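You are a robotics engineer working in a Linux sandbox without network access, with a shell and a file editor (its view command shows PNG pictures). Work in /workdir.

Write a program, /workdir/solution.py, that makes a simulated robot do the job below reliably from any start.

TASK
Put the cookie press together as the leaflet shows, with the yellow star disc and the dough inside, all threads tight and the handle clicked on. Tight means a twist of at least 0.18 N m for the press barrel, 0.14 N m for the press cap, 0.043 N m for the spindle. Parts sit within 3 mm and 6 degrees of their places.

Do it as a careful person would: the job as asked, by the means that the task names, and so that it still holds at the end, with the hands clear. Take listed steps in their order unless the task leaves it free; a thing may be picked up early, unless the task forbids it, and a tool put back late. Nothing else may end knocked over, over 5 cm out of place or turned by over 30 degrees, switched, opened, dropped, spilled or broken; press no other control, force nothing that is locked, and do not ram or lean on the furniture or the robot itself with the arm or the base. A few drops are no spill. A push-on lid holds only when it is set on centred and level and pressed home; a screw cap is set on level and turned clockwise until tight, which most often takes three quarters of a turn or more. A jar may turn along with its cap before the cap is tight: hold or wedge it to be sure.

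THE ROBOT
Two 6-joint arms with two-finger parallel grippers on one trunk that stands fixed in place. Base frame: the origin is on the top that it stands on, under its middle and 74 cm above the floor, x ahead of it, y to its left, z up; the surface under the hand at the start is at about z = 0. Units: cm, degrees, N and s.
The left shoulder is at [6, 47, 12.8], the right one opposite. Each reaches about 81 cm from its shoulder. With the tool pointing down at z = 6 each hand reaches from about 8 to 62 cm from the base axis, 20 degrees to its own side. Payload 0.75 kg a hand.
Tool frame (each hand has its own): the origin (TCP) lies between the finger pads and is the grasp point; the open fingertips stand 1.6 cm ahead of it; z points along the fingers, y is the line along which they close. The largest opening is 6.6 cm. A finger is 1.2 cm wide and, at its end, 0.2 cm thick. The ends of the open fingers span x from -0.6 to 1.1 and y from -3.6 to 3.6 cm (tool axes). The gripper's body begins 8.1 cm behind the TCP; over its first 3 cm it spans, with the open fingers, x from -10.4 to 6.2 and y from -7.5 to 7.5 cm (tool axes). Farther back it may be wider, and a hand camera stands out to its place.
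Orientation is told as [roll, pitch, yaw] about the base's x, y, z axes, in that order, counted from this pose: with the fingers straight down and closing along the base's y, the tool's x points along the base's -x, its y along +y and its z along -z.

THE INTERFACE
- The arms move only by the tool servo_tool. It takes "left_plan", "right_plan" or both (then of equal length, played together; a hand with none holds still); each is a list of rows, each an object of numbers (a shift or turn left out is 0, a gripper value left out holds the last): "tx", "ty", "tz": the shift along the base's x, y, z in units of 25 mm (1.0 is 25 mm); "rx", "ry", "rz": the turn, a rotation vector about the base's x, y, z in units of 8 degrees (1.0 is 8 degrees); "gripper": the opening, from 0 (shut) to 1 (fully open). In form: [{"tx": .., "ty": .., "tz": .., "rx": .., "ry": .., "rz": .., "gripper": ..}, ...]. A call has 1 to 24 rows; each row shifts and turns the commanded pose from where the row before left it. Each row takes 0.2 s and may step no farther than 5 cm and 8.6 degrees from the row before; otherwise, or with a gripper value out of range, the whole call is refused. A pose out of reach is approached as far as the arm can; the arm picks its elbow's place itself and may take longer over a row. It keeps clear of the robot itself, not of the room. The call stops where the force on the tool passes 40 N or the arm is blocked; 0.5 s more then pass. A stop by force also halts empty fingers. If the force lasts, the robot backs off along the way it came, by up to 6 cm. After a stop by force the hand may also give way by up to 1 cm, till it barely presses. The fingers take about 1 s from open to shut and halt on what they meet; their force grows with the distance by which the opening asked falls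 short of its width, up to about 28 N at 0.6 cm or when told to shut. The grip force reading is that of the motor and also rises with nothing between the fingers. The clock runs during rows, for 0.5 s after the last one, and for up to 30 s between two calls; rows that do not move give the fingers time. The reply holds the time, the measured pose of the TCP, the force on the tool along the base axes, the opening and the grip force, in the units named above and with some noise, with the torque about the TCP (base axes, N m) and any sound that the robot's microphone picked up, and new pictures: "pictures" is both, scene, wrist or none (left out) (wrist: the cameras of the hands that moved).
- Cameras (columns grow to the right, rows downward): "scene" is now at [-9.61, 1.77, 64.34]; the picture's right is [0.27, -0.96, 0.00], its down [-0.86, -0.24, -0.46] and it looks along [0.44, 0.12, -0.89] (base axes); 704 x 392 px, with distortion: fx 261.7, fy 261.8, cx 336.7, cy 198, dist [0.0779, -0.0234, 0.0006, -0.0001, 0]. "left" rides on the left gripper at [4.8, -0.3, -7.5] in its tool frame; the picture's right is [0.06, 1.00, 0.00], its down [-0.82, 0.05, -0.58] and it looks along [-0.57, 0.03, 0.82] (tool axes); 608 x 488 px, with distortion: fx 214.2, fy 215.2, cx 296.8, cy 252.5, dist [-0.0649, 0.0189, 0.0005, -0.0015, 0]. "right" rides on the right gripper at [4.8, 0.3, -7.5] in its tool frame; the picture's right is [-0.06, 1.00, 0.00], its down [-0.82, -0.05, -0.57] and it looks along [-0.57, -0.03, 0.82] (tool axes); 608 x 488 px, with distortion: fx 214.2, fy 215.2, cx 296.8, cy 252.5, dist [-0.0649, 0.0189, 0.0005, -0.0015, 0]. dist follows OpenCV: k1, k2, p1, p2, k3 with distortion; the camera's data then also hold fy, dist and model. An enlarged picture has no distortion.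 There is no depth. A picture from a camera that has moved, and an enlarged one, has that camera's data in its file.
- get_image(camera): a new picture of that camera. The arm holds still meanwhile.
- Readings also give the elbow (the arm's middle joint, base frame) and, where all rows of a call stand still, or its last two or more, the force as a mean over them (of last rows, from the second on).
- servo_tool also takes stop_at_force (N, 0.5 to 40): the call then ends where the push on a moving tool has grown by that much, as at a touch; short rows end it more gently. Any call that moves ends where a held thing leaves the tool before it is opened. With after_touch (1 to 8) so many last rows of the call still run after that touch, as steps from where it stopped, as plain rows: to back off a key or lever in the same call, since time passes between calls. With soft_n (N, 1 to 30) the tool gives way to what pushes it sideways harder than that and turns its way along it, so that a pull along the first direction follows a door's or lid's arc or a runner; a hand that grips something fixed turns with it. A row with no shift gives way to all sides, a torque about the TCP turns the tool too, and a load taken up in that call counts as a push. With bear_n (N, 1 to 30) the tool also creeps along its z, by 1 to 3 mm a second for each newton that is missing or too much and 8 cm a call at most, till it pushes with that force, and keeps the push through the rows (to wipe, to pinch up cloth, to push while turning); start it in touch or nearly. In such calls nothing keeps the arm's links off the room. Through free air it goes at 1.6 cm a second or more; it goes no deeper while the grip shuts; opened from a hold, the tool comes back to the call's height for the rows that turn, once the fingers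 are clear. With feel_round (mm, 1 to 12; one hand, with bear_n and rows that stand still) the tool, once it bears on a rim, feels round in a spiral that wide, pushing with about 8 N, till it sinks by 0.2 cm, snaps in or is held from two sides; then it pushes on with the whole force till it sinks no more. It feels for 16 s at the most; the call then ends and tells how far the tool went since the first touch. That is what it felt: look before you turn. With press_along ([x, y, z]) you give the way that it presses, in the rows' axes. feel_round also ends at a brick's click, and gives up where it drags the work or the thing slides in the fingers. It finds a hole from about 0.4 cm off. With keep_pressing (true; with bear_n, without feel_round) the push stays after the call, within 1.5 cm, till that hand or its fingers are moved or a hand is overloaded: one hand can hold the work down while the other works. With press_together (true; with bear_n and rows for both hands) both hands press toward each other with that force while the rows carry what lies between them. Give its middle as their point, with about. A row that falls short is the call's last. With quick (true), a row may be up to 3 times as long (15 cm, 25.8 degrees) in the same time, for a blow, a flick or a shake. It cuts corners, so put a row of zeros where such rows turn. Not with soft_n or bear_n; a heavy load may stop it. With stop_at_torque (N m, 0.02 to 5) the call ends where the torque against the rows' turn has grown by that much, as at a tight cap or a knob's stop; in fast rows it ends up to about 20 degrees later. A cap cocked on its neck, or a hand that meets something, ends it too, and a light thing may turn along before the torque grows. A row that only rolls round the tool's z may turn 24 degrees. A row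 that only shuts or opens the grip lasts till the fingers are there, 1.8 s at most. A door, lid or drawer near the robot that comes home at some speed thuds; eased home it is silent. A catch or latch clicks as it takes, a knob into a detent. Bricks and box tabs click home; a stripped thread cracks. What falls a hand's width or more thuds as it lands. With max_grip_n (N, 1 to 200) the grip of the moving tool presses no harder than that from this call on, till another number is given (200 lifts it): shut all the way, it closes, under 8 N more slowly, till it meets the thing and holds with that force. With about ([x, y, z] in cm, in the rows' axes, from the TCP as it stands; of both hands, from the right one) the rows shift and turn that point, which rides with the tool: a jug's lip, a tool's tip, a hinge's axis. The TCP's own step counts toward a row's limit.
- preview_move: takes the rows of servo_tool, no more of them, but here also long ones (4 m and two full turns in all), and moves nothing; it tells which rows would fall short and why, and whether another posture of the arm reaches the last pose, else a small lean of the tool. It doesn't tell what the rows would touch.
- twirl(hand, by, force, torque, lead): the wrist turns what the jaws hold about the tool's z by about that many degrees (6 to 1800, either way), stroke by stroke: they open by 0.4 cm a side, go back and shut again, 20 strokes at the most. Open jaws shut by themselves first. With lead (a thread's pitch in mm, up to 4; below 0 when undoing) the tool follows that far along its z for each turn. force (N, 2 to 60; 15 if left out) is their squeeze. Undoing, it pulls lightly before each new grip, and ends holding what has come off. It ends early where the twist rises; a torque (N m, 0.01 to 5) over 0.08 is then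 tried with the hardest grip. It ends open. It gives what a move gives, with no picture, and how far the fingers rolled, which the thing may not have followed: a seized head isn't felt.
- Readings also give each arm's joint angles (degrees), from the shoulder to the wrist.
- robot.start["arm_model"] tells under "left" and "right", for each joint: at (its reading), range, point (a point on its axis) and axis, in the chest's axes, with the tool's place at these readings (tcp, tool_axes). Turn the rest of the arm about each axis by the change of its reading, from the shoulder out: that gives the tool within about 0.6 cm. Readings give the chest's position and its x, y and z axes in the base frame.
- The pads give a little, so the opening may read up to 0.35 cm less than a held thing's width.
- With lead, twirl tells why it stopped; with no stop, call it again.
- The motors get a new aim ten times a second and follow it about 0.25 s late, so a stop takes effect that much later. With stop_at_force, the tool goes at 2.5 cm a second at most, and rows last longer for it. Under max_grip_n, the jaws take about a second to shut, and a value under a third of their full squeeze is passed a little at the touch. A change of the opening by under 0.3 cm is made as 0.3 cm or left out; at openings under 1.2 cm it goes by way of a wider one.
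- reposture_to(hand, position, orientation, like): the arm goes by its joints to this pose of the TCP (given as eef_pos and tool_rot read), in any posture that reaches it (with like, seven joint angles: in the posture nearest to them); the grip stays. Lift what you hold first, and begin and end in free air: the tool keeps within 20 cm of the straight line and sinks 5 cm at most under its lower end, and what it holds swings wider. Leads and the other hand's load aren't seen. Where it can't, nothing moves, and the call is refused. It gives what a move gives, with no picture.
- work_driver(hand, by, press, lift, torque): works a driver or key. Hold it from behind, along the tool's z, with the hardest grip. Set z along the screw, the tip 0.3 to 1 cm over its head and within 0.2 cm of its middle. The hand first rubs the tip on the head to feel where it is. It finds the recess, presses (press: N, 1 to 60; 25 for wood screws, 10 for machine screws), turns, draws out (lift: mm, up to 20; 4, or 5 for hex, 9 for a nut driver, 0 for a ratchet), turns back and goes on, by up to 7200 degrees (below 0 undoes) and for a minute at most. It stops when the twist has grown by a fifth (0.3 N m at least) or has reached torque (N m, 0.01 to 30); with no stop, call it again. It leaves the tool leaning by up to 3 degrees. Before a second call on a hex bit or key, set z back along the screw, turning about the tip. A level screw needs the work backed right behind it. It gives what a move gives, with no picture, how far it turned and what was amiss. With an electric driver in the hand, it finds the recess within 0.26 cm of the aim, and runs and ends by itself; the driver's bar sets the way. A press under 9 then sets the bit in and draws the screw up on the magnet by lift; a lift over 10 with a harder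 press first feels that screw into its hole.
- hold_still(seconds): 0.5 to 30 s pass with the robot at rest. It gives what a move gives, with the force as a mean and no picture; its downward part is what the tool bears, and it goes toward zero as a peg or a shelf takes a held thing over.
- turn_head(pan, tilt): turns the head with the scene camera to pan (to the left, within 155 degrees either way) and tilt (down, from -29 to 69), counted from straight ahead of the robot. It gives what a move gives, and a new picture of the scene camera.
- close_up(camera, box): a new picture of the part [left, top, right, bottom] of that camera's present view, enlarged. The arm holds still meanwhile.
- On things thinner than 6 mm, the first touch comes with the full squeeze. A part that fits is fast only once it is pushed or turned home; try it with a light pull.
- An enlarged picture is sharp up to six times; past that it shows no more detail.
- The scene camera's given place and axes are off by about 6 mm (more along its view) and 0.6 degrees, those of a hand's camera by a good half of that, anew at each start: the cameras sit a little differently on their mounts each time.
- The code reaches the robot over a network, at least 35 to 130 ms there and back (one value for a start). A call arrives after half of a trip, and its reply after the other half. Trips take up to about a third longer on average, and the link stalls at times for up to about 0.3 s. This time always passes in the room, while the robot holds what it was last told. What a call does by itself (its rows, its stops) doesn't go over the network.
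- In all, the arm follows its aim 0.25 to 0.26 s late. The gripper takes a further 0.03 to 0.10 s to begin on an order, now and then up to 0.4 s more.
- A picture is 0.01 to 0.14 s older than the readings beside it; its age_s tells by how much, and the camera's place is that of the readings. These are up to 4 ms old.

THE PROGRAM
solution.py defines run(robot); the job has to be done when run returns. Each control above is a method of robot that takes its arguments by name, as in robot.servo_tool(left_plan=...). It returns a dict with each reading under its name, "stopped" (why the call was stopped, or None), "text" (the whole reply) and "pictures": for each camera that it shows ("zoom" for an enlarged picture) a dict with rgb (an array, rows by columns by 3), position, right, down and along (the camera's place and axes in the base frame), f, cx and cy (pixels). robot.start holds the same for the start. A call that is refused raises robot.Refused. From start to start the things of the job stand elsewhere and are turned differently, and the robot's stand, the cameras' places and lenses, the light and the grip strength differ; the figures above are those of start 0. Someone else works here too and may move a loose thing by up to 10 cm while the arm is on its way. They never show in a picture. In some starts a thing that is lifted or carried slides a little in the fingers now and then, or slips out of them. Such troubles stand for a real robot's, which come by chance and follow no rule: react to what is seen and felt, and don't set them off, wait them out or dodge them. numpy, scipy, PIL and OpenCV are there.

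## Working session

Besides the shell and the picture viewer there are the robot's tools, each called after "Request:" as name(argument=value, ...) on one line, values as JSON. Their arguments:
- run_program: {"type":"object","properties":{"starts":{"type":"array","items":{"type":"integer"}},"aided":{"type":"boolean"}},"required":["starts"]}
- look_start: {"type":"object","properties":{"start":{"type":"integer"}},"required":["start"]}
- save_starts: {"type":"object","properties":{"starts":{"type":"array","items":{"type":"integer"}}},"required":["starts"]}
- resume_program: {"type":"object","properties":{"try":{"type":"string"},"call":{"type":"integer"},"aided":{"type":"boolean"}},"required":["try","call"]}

Start 0 reads:
time_s: 0.0
left_eef_pos: [31.67, 42.41, 30.09]
left_tool_rot: [0.3, 0.8, 0.0]
left_contact_force: [-1.0, 0.5, -0.2]
left_wrist_torque: [0.04, 0.0, -0.02]
left_gripper_width: 6.6
left_grip_force: 0.0
left_joint angles: [10.2, -16.6, 0.0, 93.4, -0.1, 104.0, 10.2]
left_elbow: [3.19, 47.49, 43.31]
right_eef_pos: [39.52, -46.94, 20.3]
right_tool_rot: [-0.1, 0.8, 0.0]
right_contact_force: [0.5, -0.4, -0.4]
right_wrist_torque: [-0.03, 0.05, 0.02]
right_gripper_width: 6.6
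right_grip_force: 0.0
right_joint angles: [0.1, -3.8, 0.0, 99.3, -0.1, 85.4, 0.1]
right_elbow: [9.89, -47.01, 43.08]
chest position: [-0.02, 0.02, 12.81]
chest axes: [[1.0, 0.0, 0.0], [0.0, 1.0, 0.0], [0.0, 0.0, 1.0]]
head pan, tilt: [15.5, 62.6]
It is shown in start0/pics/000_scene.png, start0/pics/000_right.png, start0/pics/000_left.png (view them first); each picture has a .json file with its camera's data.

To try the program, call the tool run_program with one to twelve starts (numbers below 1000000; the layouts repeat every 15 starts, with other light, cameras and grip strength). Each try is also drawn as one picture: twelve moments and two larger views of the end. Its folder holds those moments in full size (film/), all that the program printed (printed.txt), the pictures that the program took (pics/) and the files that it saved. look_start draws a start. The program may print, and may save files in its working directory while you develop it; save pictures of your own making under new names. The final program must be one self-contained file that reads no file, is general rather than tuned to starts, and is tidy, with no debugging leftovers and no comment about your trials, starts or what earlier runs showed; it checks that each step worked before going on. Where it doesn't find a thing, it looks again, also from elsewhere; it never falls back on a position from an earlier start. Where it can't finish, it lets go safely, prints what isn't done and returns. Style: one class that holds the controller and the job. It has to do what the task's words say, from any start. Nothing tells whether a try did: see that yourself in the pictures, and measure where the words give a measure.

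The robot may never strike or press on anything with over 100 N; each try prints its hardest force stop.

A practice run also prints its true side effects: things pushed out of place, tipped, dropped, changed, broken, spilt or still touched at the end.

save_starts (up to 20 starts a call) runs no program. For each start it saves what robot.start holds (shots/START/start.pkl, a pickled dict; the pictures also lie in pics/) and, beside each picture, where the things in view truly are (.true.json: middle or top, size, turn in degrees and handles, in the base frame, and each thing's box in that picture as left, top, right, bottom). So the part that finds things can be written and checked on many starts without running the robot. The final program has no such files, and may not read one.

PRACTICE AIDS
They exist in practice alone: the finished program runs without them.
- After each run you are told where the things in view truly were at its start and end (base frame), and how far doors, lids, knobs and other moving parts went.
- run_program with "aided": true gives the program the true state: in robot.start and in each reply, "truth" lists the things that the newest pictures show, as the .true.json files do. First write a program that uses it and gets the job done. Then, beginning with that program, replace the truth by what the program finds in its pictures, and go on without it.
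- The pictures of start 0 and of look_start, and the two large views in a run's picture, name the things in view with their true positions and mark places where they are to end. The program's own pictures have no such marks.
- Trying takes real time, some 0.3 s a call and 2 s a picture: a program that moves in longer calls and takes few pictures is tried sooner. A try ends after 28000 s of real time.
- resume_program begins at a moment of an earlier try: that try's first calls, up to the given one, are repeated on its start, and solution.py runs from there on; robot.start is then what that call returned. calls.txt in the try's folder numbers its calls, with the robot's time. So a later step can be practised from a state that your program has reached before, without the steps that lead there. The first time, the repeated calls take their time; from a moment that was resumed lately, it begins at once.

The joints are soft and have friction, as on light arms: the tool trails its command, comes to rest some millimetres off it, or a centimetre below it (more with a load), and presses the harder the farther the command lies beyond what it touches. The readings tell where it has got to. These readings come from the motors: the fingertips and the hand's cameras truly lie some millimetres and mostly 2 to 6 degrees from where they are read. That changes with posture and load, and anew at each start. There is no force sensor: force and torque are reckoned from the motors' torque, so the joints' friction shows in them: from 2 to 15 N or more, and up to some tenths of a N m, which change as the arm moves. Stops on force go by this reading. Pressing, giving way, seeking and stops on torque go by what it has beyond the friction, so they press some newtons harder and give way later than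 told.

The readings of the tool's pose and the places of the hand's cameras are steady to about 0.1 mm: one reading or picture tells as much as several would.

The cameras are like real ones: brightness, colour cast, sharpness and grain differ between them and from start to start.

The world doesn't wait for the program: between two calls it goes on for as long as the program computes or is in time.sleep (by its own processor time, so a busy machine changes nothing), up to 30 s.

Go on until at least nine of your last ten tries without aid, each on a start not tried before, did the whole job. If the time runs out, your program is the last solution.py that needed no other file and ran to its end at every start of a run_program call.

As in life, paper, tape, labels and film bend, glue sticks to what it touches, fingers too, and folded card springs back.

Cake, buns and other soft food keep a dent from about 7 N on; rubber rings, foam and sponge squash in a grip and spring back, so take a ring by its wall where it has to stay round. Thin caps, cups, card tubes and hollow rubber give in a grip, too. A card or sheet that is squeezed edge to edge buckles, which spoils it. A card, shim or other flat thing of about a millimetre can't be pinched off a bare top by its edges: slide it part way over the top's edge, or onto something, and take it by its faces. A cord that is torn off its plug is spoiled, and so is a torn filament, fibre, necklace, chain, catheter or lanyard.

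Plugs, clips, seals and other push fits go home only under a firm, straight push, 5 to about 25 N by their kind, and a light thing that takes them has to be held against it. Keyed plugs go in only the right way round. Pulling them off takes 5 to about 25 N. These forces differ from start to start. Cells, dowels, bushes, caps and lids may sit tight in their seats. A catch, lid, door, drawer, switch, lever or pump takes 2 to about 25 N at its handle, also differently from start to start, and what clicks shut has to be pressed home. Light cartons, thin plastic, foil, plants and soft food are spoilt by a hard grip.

```bash
cd /workdir; ls -laR . | head -50; cat start0/pics/*.json; nproc; free -g; python3 -V
```

```text
.:
total 16
drwxr-xr-x  4 agent agent 4096 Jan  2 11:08 .
drwxr-xr-x 22 root  root  4096 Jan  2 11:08 ..
drwxr-xr-x  2 agent agent 4096 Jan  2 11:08 pics
drwxr-xr-x  3 agent agent 4096 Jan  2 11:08 start0

./pics:
total 8
drwxr-xr-x 2 agent agent 4096 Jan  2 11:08 .
drwxr-xr-x 4 agent agent 4096 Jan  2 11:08 ..

./start0:
total 12
drwxr-xr-x 3 agent agent 4096 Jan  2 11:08 .
drwxr-xr-x 4 agent agent 4096 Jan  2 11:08 ..
drwxr-xr-x 2 agent agent 4096 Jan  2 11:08 pics

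./start0/pics:
total 1108
drwxr-xr-x 2 agent agent   4096 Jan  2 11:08 .
drwxr-xr-x 3 agent agent   4096 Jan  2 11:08 ..
-rw-r--r-- 1 agent agent    272 Jan  1  1970 000_left.json
-rw-r--r-- 1 agent agent 351745 Jan  1  1970 000_left.png
-rw-r--r-- 1 agent agent    274 Jan  1  1970 000_right.json
-rw-r--r-- 1 agent agent 424254 Jan  1  1970 000_right.png
-rw-r--r-- 1 agent agent    273 Jan  1  1970 000_scene.json
-rw-r--r-- 1 agent agent 332677 Jan  1  1970 000_scene.png
{"position": [26.95, 42.14, 37.56], "right": [-0.0616, 0.9981, 0.005], "down": [0.8251, 0.0481, 0.563], "along": [0.5616, 0.0388, -0.8264], "f": 214.2, "cx": 296.8, "cy": 252.5, "fy": 215.2, "dist": [-0.0649, 0.0189, 0.0005, -0.0015, 0], "model": "radial", "age_s": 0.081}{"position": [34.88, -46.63, 27.82], "right": [0.059, 0.9983, -0.003], "down": [0.8257, -0.0471, 0.5621], "along": [0.561, -0.0356, -0.8271], "f": 214.2, "cx": 296.8, "cy": 252.5, "fy": 215.2, "dist": [-0.0649, 0.0189, 0.0005, -0.0015, 0], "model": "radial", "age_s": 0.066}{"position": [-9.61, 1.77, 64.34], "right": [0.2671, -0.9637, 0.0], "down": [-0.8559, -0.2372, -0.4595], "along": [0.4428, 0.1227, -0.8882], "f": 261.7, "cx": 336.7, "cy": 198.0, "fy": 261.8, "dist": [0.0779, -0.0234, 0.0006, -0.0001, 0], "model": "radial", "age_s": 0.079}2
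               total        used        free      shared  buff/cache   available
Mem:               3           0           3           0           0           3
Swap:              0           0           0
Python 3.13.15
```

View /workdir/start0/pics/000_scene.png

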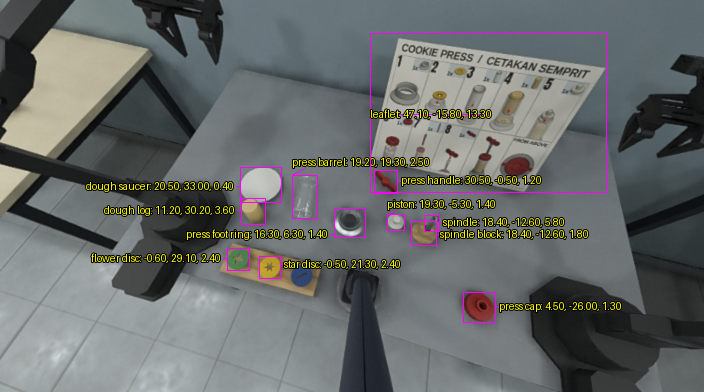

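View /workdir/start0/pics/000_right.png

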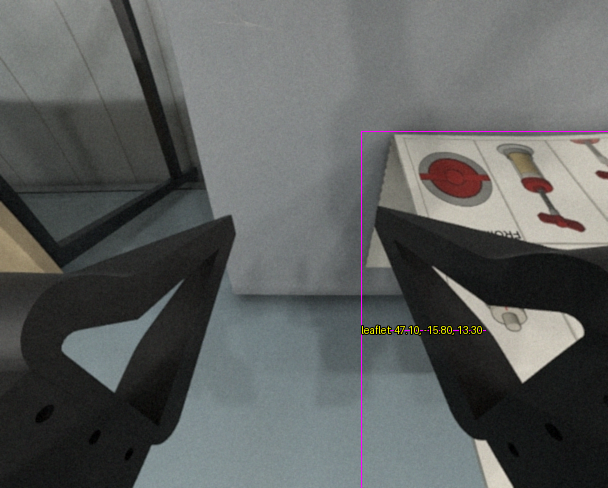

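View /workdir/start0/pics/000_left.png

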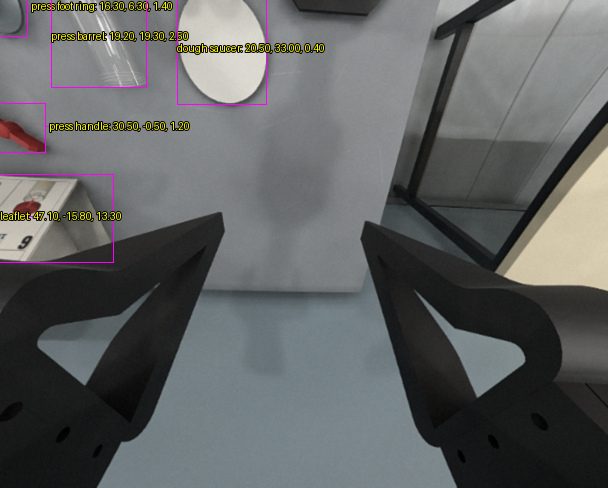

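Request:
save_starts(starts=[0,1,2,3,4,5,6,7,8,9,10,11,12,13,14])

```text
shots/0: start.pkl, pics/000_scene.true.json, pics/000_right.true.json, pics/000_left.true.json
shots/1: start.pkl, pics/000_scene.true.json, pics/000_right.true.json, pics/000_left.true.json
shots/2: start.pkl, pics/000_scene.true.json, pics/000_right.true.json, pics/000_left.true.json
shots/3: start.pkl, pics/000_scene.true.json, pics/000_right.true.json, pics/000_left.true.json
shots/4: start.pkl, pics/000_scene.true.json, pics/000_right.true.json, pics/000_left.true.json
shots/5: start.pkl, pics/000_scene.true.json, pics/000_right.true.json, pics/000_left.true.json
shots/6: start.pkl, pics/000_scene.true.json, pics/000_right.true.json, pics/000_left.true.json
shots/7: start.pkl, pics/000_scene.true.json, pics/000_right.true.json, pics/000_left.true.json
shots/8: start.pkl, pics/000_scene.true.json, pics/000_right.true.json, pics/000_left.true.json
shots/9: start.pkl, pics/000_scene.true.json, pics/000_right.true.json, pics/000_left.true.json
shots/10: start.pkl, pics/000_scene.true.json, pics/000_right.true.json, pics/000_left.true.json
shots/11: start.pkl, pics/000_scene.true.json, pics/000_right.true.json, pics/000_left.true.json
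shots/12: start.pkl, pics/000_scene.true.json, pics/000_right.true.json, pics/000_left.true.json
shots/13: start.pkl, pics/000_scene.true.json, pics/000_right.true.json, pics/000_left.true.json
shots/14: start.pkl, pics/000_scene.true.json, pics/000_right.true.json, pics/000_left.true.json
```

```bash
cd /workdir; ls -R shots | head -30; cat shots/0/pics/*scene*.true.json; python3 -c "
import pickle
s=pickle.load(open('shots/0/start.pkl','rb'))
for k,v in s.items():
    if k!='pictures': print(k, v)
for c,p in s['pictures'].items(): print(c, {k:(v if k!='rgb' else v.shape) for k,v in p.items()})
"
```

```text
shots:
0
1
10
11
12
13
14
2
3
4
5
6
7
8
9

shots/0:
pics
start.pkl

shots/0/pics:
000_left.json
000_left.png
000_left.true.json
000_right.json
000_right.png
000_right.true.json
000_scene.json
000_scene.png
{"time_s": 0.0, "things": [{"name": "press foot ring", "centre": [16.3, 6.3, 1.4], "size": [8.0, 8.0, 2.7], "yaw": -105.0, "tilt": 0, "foot_top_z": [0.0, 2.7], "box": [334, 208, 365, 237]}, {"name": "star disc", "centre": [-0.5, 21.3, 2.4], "size": [4.9, 4.9, 0.4], "yaw": -69.0, "tilt": 0, "foot_top_z": [2.2, 2.6], "box": [259, 256, 280, 278]}, {"name": "dough log", "centre": [11.2, 30.2, 3.6], "size": [4.0, 4.0, 7.2], "yaw": -85.0, "tilt": 0, "foot_top_z": [0.0, 7.2], "box": [241, 198, 265, 224]}, {"name": "piston", "centre": [19.3, -5.3, 1.4], "size": [4.2, 4.2, 2.7], "yaw": -88.0, "tilt": 0, "foot_top_z": [0.0, 2.7], "box": [387, 214, 404, 230]}, {"name": "press barrel", "centre": [19.2, 19.3, 2.5], "size": [5.0, 5.0, 10.5], "yaw": -171.0, "tilt": 90, "foot_top_z": [0.0, 5.0], "box": [292, 175, 317, 218]}, {"name": "press cap", "centre": [4.5, -26.0, 1.3], "size": [5.9, 5.9, 2.6], "yaw": -122.0, "tilt": 0, "foot_top_z": [0.0, 2.6], "box": [463, 292, 495, 322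]}, {"name": "spindle", "centre": [18.4, -12.6, 5.8], "size": [1.6, 1.6, 10.0], "yaw": -94.0, "tilt": 0, "foot_top_z": [0.8, 10.8], "box": [424, 215, 439, 231]}, {"name": "press handle", "centre": [30.5, -0.5, 1.2], "size": [8.0, 2.2, 2.3], "yaw": -127.0, "tilt": 0, "foot_top_z": [0.0, 2.3], "box": [374, 170, 397, 193]}, {"name": "dough saucer", "centre": [20.5, 33.0, 0.4], "size": [11.2, 11.2, 0.7], "yaw": -90.0, "tilt": 0, "foot_top_z": [0.0, 0.7], "box": [240, 167, 281, 202]}, {"name": "leaflet", "centre": [47.1, -15.8, 13.3], "size": [42.0, 19.3, 26.5], "yaw": -90.0, "tilt": 0, "foot_top_z": [0.0, 26.5], "box": [370, 33, 606, 192]}, {"name": "flower disc", "centre": [-0.6, 29.1, 2.4], "size": [4.9, 4.9, 0.4], "yaw": -89.0, "tilt": 0, "foot_top_z": [2.2, 2.6], "box": [227, 248, 249, 270]}, {"name": "spindle block", "centre": [18.4, -12.6, 1.8], "size": [6.0, 6.0, 3.6], "yaw": -94.0, "tilt": 0, "foot_top_z": [0.0, 3.6], "box": [411, 221, 436, 245]}]}stopped None
text time_s: 0.0
left_eef_pos: [31.67, 42.41, 30.09]
left_tool_rot: [0.3, 0.8, 0.0]
left_contact_force: [-1.0, 0.5, -0.2]
left_wrist_torque: [0.04, 0.0, -0.02]
left_gripper_width: 6.6
left_grip_force: 0.0
left_joint angles: [10.2, -16.6, 0.0, 93.4, -0.1, 104.0, 10.2]
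left_elbow: [3.19, 47.49, 43.31]
right_eef_pos: [39.52, -46.94, 20.3]
right_tool_rot: [-0.1, 0.8, 0.0]
right_contact_force: [0.5, -0.4, -0.4]
right_wrist_torque: [-0.03, 0.05, 0.02]
right_gripper_width: 6.6
right_grip_force: 0.0
right_joint angles: [0.1, -3.8, 0.0, 99.3, -0.1, 85.4, 0.1]
right_elbow: [9.89, -47.01, 43.08]
chest position: [-0.02, 0.02, 12.81]
chest axes: [[1.0, 0.0, 0.0], [0.0, 1.0, 0.0], [0.0, 0.0, 1.0]]
head pan, tilt: [15.5, 62.6]
time_s 0.0
left_eef_pos [31.67, 42.41, 30.09]
left_tool_rot [0.3, 0.8, 0.0]
left_contact_force [-1.0, 0.5, -0.2]
left_wrist_torque [0.04, 0.0, -0.02]
left_gripper_width 6.6
left_grip_force 0.0
left_joint angles [10.2, -16.6, 0.0, 93.4, -0.1, 104.0, 10.2]
left_elbow [3.19, 47.49, 43.31]
right_eef_pos [39.52, -46.94, 20.3]
right_tool_rot [-0.1, 0.8, 0.0]
right_contact_force [0.5, -0.4, -0.4]
right_wrist_torque [-0.03, 0.05, 0.02]
right_gripper_width 6.6
right_grip_force 0.0
right_joint angles [0.1, -3.8, 0.0, 99.3, -0.1, 85.4, 0.1]
right_elbow [9.89, -47.01, 43.08]
chest position [-0.02, 0.02, 12.81]
chest axes [[1.0, 0.0, 0.0], [0.0, 1.0, 0.0], [0.0, 0.0, 1.0]]
head pan, tilt [15.5, 62.6]
arm_model {'left': {'at': [10.22, -16.58, 0.0, 93.43, -0.11, 103.99, 10.17], 'range': [[-175.0, 175.0], [-104.0, 70.0], [0.0, 0.0], [2.0, 178.0], [-175.0, 175.0], [-105.0, 126.0], [-175.0, 175.0]], 'point': [[6.0, 47.0, -4.8], [6.0, 47.0, 0.0], [6.0, 47.0, 0.0], [3.19, 47.51, 30.46], [22.36, 44.05, 35.0], [31.94, 42.32, 37.28], [31.8, 42.37, 26.8]], 'axis': [[0.0, 0.0, -1.0], [0.1773, 0.9841, 0.0], [0.0, 0.0, 0.0], [0.1773, 0.9841, 0.0], [-0.9584, 0.1727, -0.2274], [0.1769, 0.9842, 0.0019], [0.0142, -0.0045, 0.9999]], 'slides': [False, False, False, False, False, False, False], 'tcp': [31.67, 42.41, 17.3], 'tool_axes': [[-0.9999, -0.0004, 0.0134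], [-0.0004, 1.0, 0.0045], [-0.0134, 0.0045, -0.9999]]}, 'right': {'at': [0.14, -3.83, 0.0, 99.3, -0.09, 85.41, 0.13], 'range': [[-175.0, 175.0], [-104.0, 70.0], [0.0, 0.0], [2.0, 178.0], [-175.0, 175.0], [-105.0, 126.0], [-175.0, 175.0]], 'point': [[6.0, -47.0, -4.8], [6.0, -47.0, 0.0], [6.0, -47.0, 0.0], [9.94, -46.99, 30.33], [29.85, -46.94, 28.43], [39.8, -46.92, 27.47], [39.64, -46.94, 17.0]], 'axis': [[0.0, 0.0, 1.0], [-0.0024, 1.0, 0.0], [0.0, 0.0, 0.0], [-0.0024, 1.0, 0.0], [0.9954, 0.0024, -0.0954], [-0.0025, 1.0, -0.0016], [-0.0154, -0.0016, -0.9999]], 'slides': [False, False, False, False, False, False, False], 'tcp': [39.5, -46.95, 7.5], 'tool_axes': [[-0.9999, 0.0005, 0.0146], [0.0005, 1.0, -0.0017], [-0.0146, -0.0016, -0.9999]]}}
scene {'position': array([-9.61,  1.77, 64.34]), 'right': array([ 0.2671, -0.9637,  0.    ]), 'down': array([-0.8559, -0.2372, -0.4595]), 'along': array([ 0.4428,  0.1227, -0.8882]), 'f': 261.7, 'cx': 336.7, 'cy': 198.0, 'fy': 261.8, 'dist': array([ 0.0779, -0.0234,  0.0006, -0.0001,  0.    ]), 'model': 'radial', 'age_s': 0.079, 'rgb': (392, 704, 3)}
right {'position': array([ 34.88, -46.63,  27.82]), 'right': array([ 0.059 ,  0.9983, -0.003 ]), 'down': array([ 0.8257, -0.0471,  0.5621]), 'along': array([ 0.561 , -0.0356, -0.8271]), 'f': 214.2, 'cx': 296.8, 'cy': 252.5, 'fy': 215.2, 'dist': array([-0.0649,  0.0189,  0.0005, -0.0015,  0.    ]), 'model': 'radial', 'age_s': 0.066, 'rgb': (488, 608, 3)}
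left {'position': array([26.95, 42.14, 37.56]), 'right': array([-0.0616,  0.9981,  0.005 ]), 'down': array([0.8251, 0.0481, 0.563 ]), 'along': array([ 0.5616,  0.0388, -0.8264]), 'f': 214.2, 'cx': 296.8, 'cy': 252.5, 'fy': 215.2, 'dist': array([-0.0649,  0.0189,  0.0005, -0.0015,  0.    ]), 'model': 'radial', 'age_s': 0.081, 'rgb': (488, 608, 3)}
```

```bash
cd /workdir; python3 -c "
import json,pickle,numpy as np
from PIL import Image
for i in range(15):
    s=pickle.load(open(f'shots/{i}/start.pkl','rb'))
    print('---',i,s['left_eef_pos'],s['right_eef_pos'],s['head pan, tilt'],s['pictures']['scene']['position'],s['pictures']['scene']['f'], s['chest position'])
    t=json.load(open(f'shots/{i}/pics/000_scene.true.json'))
    for th in t['things']:
        print('  ',th['name'].ljust(16),th['centre'],th['size'],th['yaw'],th['tilt'],th['foot_top_z'])
ims=[np.array(Image.open(f'shots/{i}/pics/000_scene.png'))[:,:,:3] for i in range(15)]
ims.append(ims[0]*0)
for k in range(2):
    Image.fromarray(np.vstack([np.hstack(ims[k*8+2*r:k*8+2*r+2]) for r in range(4)])).save(f'pics/m{k}.png')
"
```

```text
--- 0 [31.67, 42.41, 30.09] [39.52, -46.94, 20.3] [15.5, 62.6] [-9.61  1.77 64.34] 261.7 [-0.02, 0.02, 12.81]
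   press foot ring  [16.3, 6.3, 1.4] [8.0, 8.0, 2.7] -105.0 0 [0.0, 2.7]
   star disc        [-0.5, 21.3, 2.4] [4.9, 4.9, 0.4] -69.0 0 [2.2, 2.6]
   dough log        [11.2, 30.2, 3.6] [4.0, 4.0, 7.2] -85.0 0 [0.0, 7.2]
   piston           [19.3, -5.3, 1.4] [4.2, 4.2, 2.7] -88.0 0 [0.0, 2.7]
   press barrel     [19.2, 19.3, 2.5] [5.0, 5.0, 10.5] -171.0 90 [0.0, 5.0]
   press cap        [4.5, -26.0, 1.3] [5.9, 5.9, 2.6] -122.0 0 [0.0, 2.6]
   spindle          [18.4, -12.6, 5.8] [1.6, 1.6, 10.0] -94.0 0 [0.8, 10.8]
   press handle     [30.5, -0.5, 1.2] [8.0, 2.2, 2.3] -127.0 0 [0.0, 2.3]
   dough saucer     [20.5, 33.0, 0.4] [11.2, 11.2, 0.7] -90.0 0 [0.0, 0.7]
   leaflet          [47.1, -15.8, 13.3] [42.0, 19.3, 26.5] -90.0 0 [0.0, 26.5]
   flower disc      [-0.6, 29.1, 2.4] [4.9, 4.9, 0.4] -89.0 0 [2.2, 2.6]
   spindle block    [18.4, -12.6, 1.8] [6.0, 6.0, 3.6] -94.0 0 [0.0, 3.6]
--- 1 [29.81, 19.04, 30.24] [27.49, -8.85, 27.32] [-2.4, 66.1] [-9.83 -0.26 63.95] 311.9 [0.01, -0.0, 12.8]
   press foot ring  [22.8, -0.5, 1.4] [8.0, 8.0, 2.7] -103.0 0 [0.0, 2.7]
   star disc        [3.4, 24.2, 2.4] [4.9, 4.9, 0.4] -88.0 0 [2.2, 2.6]
   dough log        [35.5, 18.4, 3.6] [4.0, 4.0, 7.2] -166.0 0 [0.0, 7.2]
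   piston           [1.0, -34.3, 1.4] [4.2, 4.2, 2.7] -134.0 0 [0.0, 2.7]
   press barrel     [26.0, 13.2, 2.5] [5.0, 5.0, 10.5] 118.0 90 [0.0, 5.0]
   press cap        [17.6, -20.9, 1.3] [5.9, 5.9, 2.6] -20.0 0 [0.0, 2.6]
   spindle          [7.9, -13.9, 5.8] [1.6, 1.6, 10.0] -64.0 0 [0.8, 10.8]
   press handle     [16.1, -33.0, 1.2] [8.0, 2.2, 2.3] 69.0 0 [0.0, 2.3]
   leaflet          [43.4, -19.9, 13.3] [42.0, 19.3, 26.5] -90.0 0 [0.0, 26.5]
   spindle block    [7.9, -13.9, 1.8] [6.0, 6.0, 3.6] -64.0 0 [0.0, 3.6]
   dough saucer     [20.5, 33.0, 0.4] [11.2, 11.2, 0.7] -90.0 0 [0.0, 0.7]
   flower disc      [5.7, 31.6, 2.4] [4.9, 4.9, 0.4] -108.0 0 [2.2, 2.6]
   disc board       [3.4, 24.2, 1.1] [23.0, 7.0, 2.2] -108.0 0 [0.0, 2.2]
   ribbon disc      [1.0, 16.8, 2.4] [4.9, 4.9, 0.4] -68.0 0 [2.2, 2.6]
--- 2 [30.34, 18.07, 24.2] [37.32, -18.57, 21.54] [-6.0, 65.7] [-9.81 -0.65 63.99] 241.7 [-0.02, -0.02, 12.81]
   press foot ring  [12.8, -2.9, 1.4] [8.0, 8.0, 2.7] -146.0 0 [0.0, 2.7]
   star disc        [2.4, 22.5, 2.4] [4.9, 4.9, 0.4] -61.0 0 [2.2, 2.6]
   dough log        [12.9, 14.5, 3.6] [4.0, 4.0, 7.2] -16.0 0 [0.0, 7.2]
   piston           [12.4, -29.6, 1.4] [4.2, 4.2, 2.7] 55.0 0 [0.0, 2.7]
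   press barrel     [34.0, 11.2, 2.5] [5.0, 5.0, 10.5] 44.0 90 [0.0, 5.0]
   press cap        [19.8, -44.3, 1.3] [5.9, 5.9, 2.6] -5.0 0 [0.0, 2.6]
   spindle          [17.2, -16.7, 5.8] [1.6, 1.6, 10.0] -82.0 0 [0.8, 10.8]
   press handle     [20.9, -34.4, 1.2] [8.0, 2.2, 2.3] -118.0 0 [0.0, 2.3]
   leaflet          [45.7, -30.0, 13.3] [42.0, 19.3, 26.5] -81.0 0 [0.0, 26.5]
   spindle block    [17.2, -16.7, 1.8] [6.0, 6.0, 3.6] -82.0 0 [0.0, 3.6]
   dough saucer     [20.5, 33.0, 0.4] [11.2, 11.2, 0.7] -90.0 0 [0.0, 0.7]
   ribbon disc      [3.7, 14.8, 2.4] [4.9, 4.9, 0.4] -41.0 0 [2.2, 2.6]
   disc board       [2.4, 22.5, 1.1] [23.0, 7.0, 2.2] -81.0 0 [0.0, 2.2]
   flower disc      [1.2, 30.2, 2.4] [4.9, 4.9, 0.4] -81.0 0 [2.2, 2.6]
--- 3 [32.0, 14.8, 25.87] [33.33, -11.16, 21.42] [-17.6, 68.8] [-10.47  -1.76  63.68] 239.1 [0.01, 0.01, 12.8]
   press foot ring  [18.4, -1.5, 1.4] [8.0, 8.0, 2.7] 106.0 0 [0.0, 2.7]
   star disc        [14.3, 19.5, 2.4] [4.9, 4.9, 0.4] -66.0 0 [2.2, 2.6]
   dough log        [21.5, 21.7, 2.0] [4.0, 4.0, 7.2] 152.0 90 [-0.7, 4.7]
   piston           [2.3, -26.7, 1.4] [4.2, 4.2, 2.7] 66.0 0 [0.0, 2.7]
   press barrel     [30.1, 9.2, 2.5] [5.0, 5.0, 10.5] -82.0 90 [0.0, 5.0]
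   press cap        [17.3, -34.0, 1.3] [5.9, 5.9, 2.6] -45.0 0 [0.0, 2.6]
   spindle          [19.5, -20.0, 5.8] [1.6, 1.6, 10.0] -90.0 0 [0.8, 10.8]
   press handle     [11.4, -14.2, 1.2] [8.0, 2.2, 2.3] -115.0 0 [0.0, 2.3]
   leaflet          [40.5, -32.3, 13.3] [42.0, 19.3, 26.5] -72.0 0 [0.0, 26.5]
   spindle block    [19.5, -20.0, 1.8] [6.0, 6.0, 3.6] -90.0 0 [0.0, 3.6]
   ribbon disc      [14.8, 11.7, 2.4] [4.9, 4.9, 0.4] -46.0 0 [2.2, 2.6]
   disc board       [14.3, 19.5, 1.1] [23.0, 7.0, 2.2] -86.0 0 [0.0, 2.2]
   dough saucer     [27.6, 32.9, 0.4] [11.2, 11.2, 0.7] -87.0 0 [0.0, 0.7]
   flower disc      [13.8, 27.3, 2.4] [4.9, 4.9, 0.4] -86.0 0 [2.2, 2.6]
--- 4 [33.26, 11.52, 21.4] [32.89, -12.79, 24.39] [-10.6, 67.5] [-10.12  -1.11  63.8 ] 242.8 [-0.0, 0.0, 12.8]
   press foot ring  [12.7, -7.3, 1.4] [8.0, 8.0, 2.7] -158.0 0 [0.0, 2.7]
   star disc        [1.3, 20.6, 2.4] [4.9, 4.9, 0.4] -69.0 0 [2.2, 2.6]
   dough log        [32.4, 16.0, 3.6] [4.0, 4.0, 7.2] -49.0 0 [0.0, 7.2]
   piston           [26.3, -13.9, 1.4] [4.2, 4.2, 2.7] -57.0 0 [0.0, 2.7]
   press barrel     [19.7, 19.6, 2.5] [5.0, 5.0, 10.5] 114.0 90 [0.0, 5.0]
   press cap        [4.4, -21.4, 1.3] [5.9, 5.9, 2.6] 17.0 0 [0.0, 2.6]
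   spindle          [16.6, -23.0, 5.8] [1.6, 1.6, 10.0] -64.0 0 [0.8, 10.8]
   press handle     [21.2, -40.3, 1.2] [8.0, 2.2, 2.3] 170.0 0 [0.0, 2.3]
   leaflet          [48.3, -18.7, 13.3] [42.0, 19.3, 26.5] -85.0 0 [0.0, 26.5]
   spindle block    [16.6, -23.0, 1.8] [6.0, 6.0, 3.6] -64.0 0 [0.0, 3.6]
   dough saucer     [20.5, 33.0, 0.4] [11.2, 11.2, 0.7] -90.0 0 [0.0, 0.7]
   ribbon disc      [1.5, 12.8, 2.4] [4.9, 4.9, 0.4] -49.0 0 [2.2, 2.6]
   disc board       [1.3, 20.6, 1.1] [23.0, 7.0, 2.2] -89.0 0 [0.0, 2.2]
   flower disc      [1.1, 28.4, 2.4] [4.9, 4.9, 0.4] -89.0 0 [2.2, 2.6]
--- 5 [32.39, 13.94, 21.51] [33.15, -11.77, 21.45] [-11.3, 68.8] [-10.3   -1.14  63.67] 306.6 [0.02, -0.0, 12.82]
   press foot ring  [0.2, -13.5, 1.4] [8.0, 8.0, 2.7] 174.0 0 [0.0, 2.7]
   star disc        [-0.8, 22.1, 2.4] [4.9, 4.9, 0.4] -71.0 0 [2.2, 2.6]
   dough log        [36.5, 33.0, 3.6] [4.0, 4.0, 7.2] 110.0 0 [0.0, 7.2]
   piston           [25.9, -29.0, 1.4] [4.2, 4.2, 2.7] 50.0 0 [0.0, 2.7]
   press barrel     [14.6, 12.5, 2.5] [5.0, 5.0, 10.5] 135.0 90 [0.0, 5.0]
   press cap        [-0.3, -30.1, 1.3] [5.9, 5.9, 2.6] 67.0 0 [0.0, 2.6]
   spindle          [13.0, -20.8, 5.8] [1.6, 1.6, 10.0] -86.0 0 [0.8, 10.8]
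   press handle     [27.6, -4.6, 1.2] [8.0, 2.2, 2.3] 73.0 0 [0.0, 2.3]
   leaflet          [45.1, -18.5, 13.3] [42.0, 19.3, 26.5] -91.0 0 [0.0, 26.5]
   spindle block    [13.0, -20.8, 1.8] [6.0, 6.0, 3.6] -86.0 0 [0.0, 3.6]
   dough saucer     [20.5, 33.0, 0.4] [11.2, 11.2, 0.7] -90.0 0 [0.0, 0.7]
   ribbon disc      [-0.9, 14.3, 2.4] [4.9, 4.9, 0.4] -51.0 0 [2.2, 2.6]
   disc board       [-0.8, 22.1, 1.1] [23.0, 7.0, 2.2] -91.0 0 [0.0, 2.2]
   flower disc      [-0.6, 29.9, 2.4] [4.9, 4.9, 0.4] -91.0 0 [2.2, 2.6]
--- 6 [26.22, 32.63, 33.51] [28.95, 0.42, 21.37] [-20.3, 68.8] [-10.55  -2.01  63.67] 279.3 [0.01, 0.02, 12.81]
   press foot ring  [27.4, 11.3, 1.4] [8.0, 8.0, 2.7] 144.0 0 [0.0, 2.7]
   star disc        [-4.3, 20.3, 2.4] [4.9, 4.9, 0.4] -79.0 0 [2.2, 2.6]
   dough log        [15.5, 22.4, 2.0] [4.0, 4.0, 7.2] -23.0 90 [-0.7, 4.8]
   piston           [11.9, -32.2, 1.4] [4.2, 4.2, 2.7] -33.0 0 [0.0, 2.7]
   press barrel     [14.4, 14.2, 2.5] [5.0, 5.0, 10.5] -175.0 90 [0.0, 5.0]
   press cap        [-6.0, -26.4, 1.3] [5.9, 5.9, 2.6] -83.0 0 [0.0, 2.6]
   spindle          [17.3, -15.2, 5.8] [1.6, 1.6, 10.0] -95.0 0 [0.8, 10.8]
   press handle     [7.1, -21.8, 1.2] [8.0, 2.2, 2.3] 34.0 0 [0.0, 2.3]
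   spindle block    [17.3, -15.2, 1.8] [6.0, 6.0, 3.6] -95.0 0 [0.0, 3.6]
   leaflet          [34.6, -29.6, 13.3] [42.0, 19.3, 26.5] -94.0 0 [0.0, 26.5]
   dough saucer     [18.9, 33.1, 0.4] [11.2, 11.2, 0.7] -102.0 0 [0.0, 0.7]
   ribbon disc      [-5.5, 12.6, 2.4] [4.9, 4.9, 0.4] -59.0 0 [2.2, 2.6]
   flower disc      [-3.1, 28.0, 2.4] [4.9, 4.9, 0.4] -99.0 0 [2.2, 2.6]
   disc board       [-4.3, 20.3, 1.1] [23.0, 7.0, 2.2] -99.0 0 [0.0, 2.2]
--- 7 [34.33, 7.95, 24.3] [31.95, -14.98, 26.83] [-13.9, 62.9] [-9.6  -1.6  64.31] 243.2 [-0.01, -0.0, 12.79]
   press foot ring  [21.6, -12.8, 1.4] [8.0, 8.0, 2.7] 102.0 0 [0.0, 2.7]
   star disc        [8.8, 17.6, 2.4] [4.9, 4.9, 0.4] -66.0 0 [2.2, 2.6]
   dough log        [26.9, 20.8, 3.6] [4.0, 4.0, 7.2] -8.0 0 [0.0, 7.2]
   piston           [24.5, -31.8, 1.4] [4.2, 4.2, 2.7] 1.0 0 [0.0, 2.7]
   press barrel     [31.9, 8.2, 2.5] [5.0, 5.0, 10.5] -36.0 90 [0.0, 5.0]
   press cap        [5.4, -28.8, 1.3] [5.9, 5.9, 2.6] 80.0 0 [0.0, 2.6]
   spindle          [9.3, -13.4, 5.8] [1.6, 1.6, 10.0] -104.0 0 [0.8, 10.8]
   press handle     [22.5, -40.7, 1.2] [8.0, 2.2, 2.3] 9.0 0 [0.0, 2.3]
   leaflet          [41.6, -31.3, 13.3] [42.0, 19.3, 26.5] -85.0 0 [0.0, 26.5]
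   ribbon disc      [9.4, 9.8, 2.4] [4.9, 4.9, 0.4] -46.0 0 [2.2, 2.6]
   spindle block    [9.3, -13.4, 1.8] [6.0, 6.0, 3.6] -104.0 0 [0.0, 3.6]
   disc board       [8.8, 17.6, 1.1] [23.0, 7.0, 2.2] -86.0 0 [0.0, 2.2]
   dough saucer     [20.5, 33.0, 0.4] [11.2, 11.2, 0.7] -90.0 0 [0.0, 0.7]
   flower disc      [8.3, 25.4, 2.4] [4.9, 4.9, 0.4] -86.0 0 [2.2, 2.6]
--- 8 [27.39, 22.36, 31.1] [34.47, -7.31, 21.35] [-4.3, 66.4] [-9.88 -0.47 63.92] 277.3 [-0.02, 0.0, 12.82]
   press foot ring  [12.6, -2.1, 1.4] [8.0, 8.0, 2.7] 27.0 0 [0.0, 2.7]
   star disc        [2.0, 21.6, 2.4] [4.9, 4.9, 0.4] -85.0 0 [2.2, 2.6]
   dough log        [20.9, 30.5, 4.2] [4.0, 4.0, 7.2] -116.0 3 [0.5, 7.9]
   piston           [27.4, -0.6, 1.4] [4.2, 4.2, 2.7] -130.0 0 [0.0, 2.7]
   press barrel     [28.2, 11.3, 2.5] [5.0, 5.0, 10.5] -64.0 90 [0.0, 5.0]
   press cap        [4.0, -24.6, 1.3] [5.9, 5.9, 2.6] -159.0 0 [0.0, 2.6]
   spindle          [17.4, -13.6, 5.8] [1.6, 1.6, 10.0] -63.0 0 [0.8, 10.8]
   press handle     [24.2, -32.3, 1.2] [8.0, 2.2, 2.3] -69.0 0 [0.0, 2.3]
   spindle block    [17.4, -13.6, 1.8] [6.0, 6.0, 3.6] -63.0 0 [0.0, 3.6]
   leaflet          [47.7, -28.3, 13.3] [42.0, 19.3, 26.5] -90.0 0 [0.0, 26.5]
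   dough saucer     [17.8, 32.1, 0.4] [11.2, 11.2, 0.7] -70.0 0 [0.0, 0.7]
   flower disc      [4.0, 29.2, 2.4] [4.9, 4.9, 0.4] -105.0 0 [2.2, 2.6]
   disc board       [2.0, 21.6, 1.1] [23.0, 7.0, 2.2] -105.0 0 [0.0, 2.2]
   ribbon disc      [-0.1, 14.1, 2.4] [4.9, 4.9, 0.4] -65.0 0 [2.2, 2.6]
--- 9 [35.07, 3.26, 21.31] [28.62, -20.62, 30.36] [-13.2, 68.8] [-10.35  -1.32  63.67] 274.3 [-0.01, -0.02, 12.78]
   press foot ring  [17.1, -30.5, 1.4] [8.0, 8.0, 2.7] 161.0 0 [0.0, 2.7]
   star disc        [7.9, 15.6, 2.4] [4.9, 4.9, 0.4] -69.0 0 [2.2, 2.6]
   dough log        [19.8, 33.1, 4.2] [4.0, 4.0, 7.2] 97.0 3 [0.4, 8.0]
   piston           [16.7, -10.7, 1.4] [4.2, 4.2, 2.7] -56.0 0 [0.0, 2.7]
   press barrel     [22.3, 9.6, 2.5] [5.0, 5.0, 10.5] 96.0 90 [0.0, 5.0]
   press cap        [5.2, -12.0, 1.3] [5.9, 5.9, 2.6] -129.0 0 [0.0, 2.6]
   spindle          [29.5, -10.6, 5.8] [1.6, 1.6, 10.0] -97.0 0 [0.8, 10.8]
   press handle     [14.5, -1.8, 1.2] [8.0, 2.2, 2.3] 63.0 0 [0.0, 2.3]
   spindle block    [29.4, -10.6, 1.8] [6.0, 6.0, 3.6] -97.0 0 [0.0, 3.6]
   leaflet          [47.6, -21.8, 13.3] [42.0, 19.3, 26.5] -96.0 0 [0.0, 26.5]
   ribbon disc      [8.0, 7.8, 2.4] [4.9, 4.9, 0.4] -49.0 0 [2.2, 2.6]
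   disc board       [7.9, 15.6, 1.1] [23.0, 7.0, 2.2] -89.0 0 [0.0, 2.2]
   flower disc      [7.8, 23.4, 2.4] [4.9, 4.9, 0.4] -89.0 0 [2.2, 2.6]
   dough saucer     [22.3, 35.7, 0.4] [11.2, 11.2, 0.7] -50.0 0 [0.0, 0.7]
--- 10 [35.01, 22.72, 21.5] [32.85, -12.75, 21.47] [17.9, 66.3] [-10.15   1.89  63.93] 241.7 [-0.01, -0.01, 12.79]
   press foot ring  [31.9, 3.7, 1.4] [8.0, 8.0, 2.7] 92.0 0 [0.0, 2.7]
   star disc        [5.1, 18.8, 2.4] [4.9, 4.9, 0.4] -75.0 0 [2.2, 2.6]
   dough log        [21.5, 32.0, 2.0] [4.0, 4.0, 7.2] 46.0 90 [-0.9, 4.9]
   piston           [3.8, -10.1, 1.4] [4.2, 4.2, 2.7] -27.0 0 [0.0, 2.7]
   press barrel     [14.4, -3.5, 2.5] [5.0, 5.0, 10.5] 91.0 90 [0.0, 5.0]
   press cap        [16.2, -30.1, 1.3] [5.9, 5.9, 2.6] 85.0 0 [0.0, 2.6]
   spindle          [22.5, -21.1, 5.8] [1.6, 1.6, 10.0] -92.0 0 [0.8, 10.8]
   press handle     [5.3, -25.9, 1.2] [8.0, 2.2, 2.3] 138.0 0 [0.0, 2.3]
   dough saucer     [29.7, 23.0, 0.4] [11.2, 11.2, 0.7] -124.0 0 [0.0, 0.7]
   spindle block    [22.5, -21.1, 1.8] [6.0, 6.0, 3.6] -92.0 0 [0.0, 3.6]
   leaflet          [39.4, -33.7, 13.3] [42.0, 19.3, 26.5] -85.0 0 [0.0, 26.5]
   flower disc      [5.8, 26.6, 2.4] [4.9, 4.9, 0.4] -95.0 0 [2.2, 2.6]
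   disc board       [5.1, 18.8, 1.1] [23.0, 7.0, 2.2] -95.0 0 [0.0, 2.2]
   ribbon disc      [4.3, 11.0, 2.4] [4.9, 4.9, 0.4] -55.0 0 [2.2, 2.6]
--- 11 [29.5, 19.53, 29.28] [28.78, -1.74, 21.34] [-21.6, 68.8] [-10.6   -2.13  63.68] 318.3 [0.0, 0.01, 12.8]
   press foot ring  [17.0, 3.1, 1.4] [8.0, 8.0, 2.7] -27.0 0 [0.0, 2.7]
   star disc        [0.9, 23.2, 2.4] [4.9, 4.9, 0.4] -65.0 0 [2.2, 2.6]
   dough log        [34.3, 9.9, 3.6] [4.0, 4.0, 7.2] -59.0 0 [0.0, 7.2]
   piston           [17.6, -36.7, 1.4] [4.2, 4.2, 2.7] -160.0 0 [0.0, 2.7]
   press barrel     [15.4, 18.7, 2.5] [5.0, 5.0, 10.5] -12.0 90 [0.0, 5.0]
   press cap        [15.0, -24.6, 1.3] [5.9, 5.9, 2.6] -173.0 0 [0.0, 2.6]
   spindle          [19.0, -8.5, 5.8] [1.6, 1.6, 10.0] -112.0 0 [0.8, 10.8]
   press handle     [4.5, -26.0, 1.2] [8.0, 2.2, 2.3] 102.0 0 [0.0, 2.3]
   spindle block    [19.0, -8.5, 1.8] [6.0, 6.0, 3.6] -112.0 0 [0.0, 3.6]
   leaflet          [38.4, -24.8, 13.3] [42.0, 19.3, 26.5] -78.0 0 [0.0, 26.5]
   dough saucer     [15.5, 33.0, 0.4] [11.2, 11.2, 0.7] -90.0 0 [0.0, 0.7]
   ribbon disc      [1.6, 15.4, 2.4] [4.9, 4.9, 0.4] -45.0 0 [2.2, 2.6]
   disc board       [0.9, 23.2, 1.1] [23.0, 7.0, 2.2] -85.0 0 [0.0, 2.2]
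   flower disc      [0.2, 30.9, 2.4] [4.9, 4.9, 0.4] -85.0 0 [2.2, 2.6]
--- 12 [32.43, 13.91, 25.93] [34.32, -7.82, 21.32] [-3.5, 67.5] [-10.04  -0.36  63.8 ] 241.8 [-0.0, -0.01, 12.8]
   press foot ring  [14.5, 7.1, 1.4] [8.0, 8.0, 2.7] 143.0 0 [0.0, 2.7]
   star disc        [1.4, 20.5, 2.4] [4.9, 4.9, 0.4] -83.0 0 [2.2, 2.6]
   dough log        [17.6, -4.1, 3.6] [4.0, 4.0, 7.2] -143.0 0 [0.0, 7.2]
   piston           [29.7, 3.3, 1.4] [4.2, 4.2, 2.7] 79.0 0 [0.0, 2.7]
   press barrel     [14.6, 21.3, 2.5] [5.0, 5.0, 10.5] -78.0 90 [0.0, 5.0]
   press cap        [1.2, -25.3, 1.3] [5.9, 5.9, 2.6] 18.0 0 [0.0, 2.6]
   spindle          [19.2, -24.5, 5.8] [1.6, 1.6, 10.0] -64.0 0 [0.8, 10.8]
   press handle     [16.4, -14.2, 1.2] [8.0, 2.2, 2.3] -4.0 0 [0.0, 2.3]
   leaflet          [47.6, -13.9, 13.3] [42.0, 19.3, 26.5] -81.0 0 [0.0, 26.5]
   spindle block    [19.2, -24.5, 1.8] [6.0, 6.0, 3.6] -64.0 0 [0.0, 3.6]
   dough saucer     [20.5, 33.0, 0.4] [11.2, 11.2, 0.7] -90.0 0 [0.0, 0.7]
   flower disc      [3.1, 28.1, 2.4] [4.9, 4.9, 0.4] -103.0 0 [2.2, 2.6]
   ribbon disc      [-0.3, 12.9, 2.4] [4.9, 4.9, 0.4] -63.0 0 [2.2, 2.6]
   disc board       [1.4, 20.5, 1.1] [23.0, 7.0, 2.2] -103.0 0 [0.0, 2.2]
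--- 13 [32.54, 26.29, 28.72] [35.06, -4.22, 21.3] [4.3, 63.6] [-9.51  0.49 64.23] 249.8 [0.01, 0.0, 12.81]
   press foot ring  [25.1, 1.8, 1.4] [8.0, 8.0, 2.7] -126.0 0 [0.0, 2.7]
   star disc        [2.9, 19.2, 2.4] [4.9, 4.9, 0.4] -90.0 0 [2.2, 2.6]
   dough log        [18.4, 25.6, 2.0] [4.0, 4.0, 7.2] 126.0 90 [-0.9, 4.9]
   piston           [11.2, 2.1, 1.4] [4.2, 4.2, 2.7] -29.0 0 [0.0, 2.7]
   press barrel     [26.8, 18.4, 2.5] [5.0, 5.0, 10.5] -23.0 90 [0.0, 5.0]
   press cap        [22.8, -32.5, 1.3] [5.9, 5.9, 2.6] 73.0 0 [0.0, 2.6]
   spindle          [17.3, -21.6, 5.8] [1.6, 1.6, 10.0] -72.0 0 [0.8, 10.8]
   press handle     [2.8, -11.3, 1.2] [8.0, 2.2, 2.3] -82.0 0 [0.0, 2.3]
   dough saucer     [28.6, 32.7, 0.4] [11.2, 11.2, 0.7] -68.0 0 [0.0, 0.7]
   leaflet          [45.6, -30.4, 13.3] [42.0, 19.3, 26.5] -105.0 0 [0.0, 26.5]
   spindle block    [17.3, -21.6, 1.8] [6.0, 6.0, 3.6] -72.0 0 [0.0, 3.6]
   flower disc      [5.6, 26.5, 2.4] [4.9, 4.9, 0.4] -110.0 0 [2.2, 2.6]
   disc board       [2.9, 19.2, 1.1] [23.0, 7.0, 2.2] -110.0 0 [0.0, 2.2]
   ribbon disc      [0.2, 11.9, 2.4] [4.9, 4.9, 0.4] -70.0 0 [2.2, 2.6]
--- 14 [36.79, 19.56, 21.5] [37.37, -18.4, 21.48] [-8.0, 62.7] [-9.45 -0.92 64.33] 260.7 [-0.0, -0.01, 12.78]
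   press foot ring  [24.4, 0.6, 1.4] [8.0, 8.0, 2.7] -105.0 0 [0.0, 2.7]
   star disc        [7.3, 24.0, 2.4] [4.9, 4.9, 0.4] -59.0 0 [2.2, 2.6]
   dough log        [10.3, 4.7, 3.6] [4.0, 4.0, 7.2] -85.0 0 [0.0, 7.2]
   piston           [6.9, -16.2, 1.4] [4.2, 4.2, 2.7] -143.0 0 [0.0, 2.7]
   press barrel     [22.9, 17.4, 2.5] [5.0, 5.0, 10.5] 86.0 90 [0.0, 5.0]
   press cap        [3.8, -31.2, 1.3] [5.9, 5.9, 2.6] 59.0 0 [0.0, 2.6]
   spindle          [22.5, -21.8, 5.8] [1.6, 1.6, 10.0] -63.0 0 [0.8, 10.8]
   press handle     [14.7, -31.2, 1.2] [8.0, 2.2, 2.3] -139.0 0 [0.0, 2.3]
   leaflet          [45.5, -20.8, 13.3] [42.0, 19.3, 26.5] -86.0 0 [0.0, 26.5]
   spindle block    [22.5, -21.8, 1.8] [6.0, 6.0, 3.6] -63.0 0 [0.0, 3.6]
   dough saucer     [20.5, 33.0, 0.4] [11.2, 11.2, 0.7] -90.0 0 [0.0, 0.7]
   ribbon disc      [8.8, 16.3, 2.4] [4.9, 4.9, 0.4] -39.0 0 [2.2, 2.6]
   disc board       [7.3, 24.0, 1.1] [23.0, 7.0, 2.2] -79.0 0 [0.0, 2.2]
   flower disc      [5.8, 31.6, 2.4] [4.9, 4.9, 0.4] -79.0 0 [2.2, 2.6]
```

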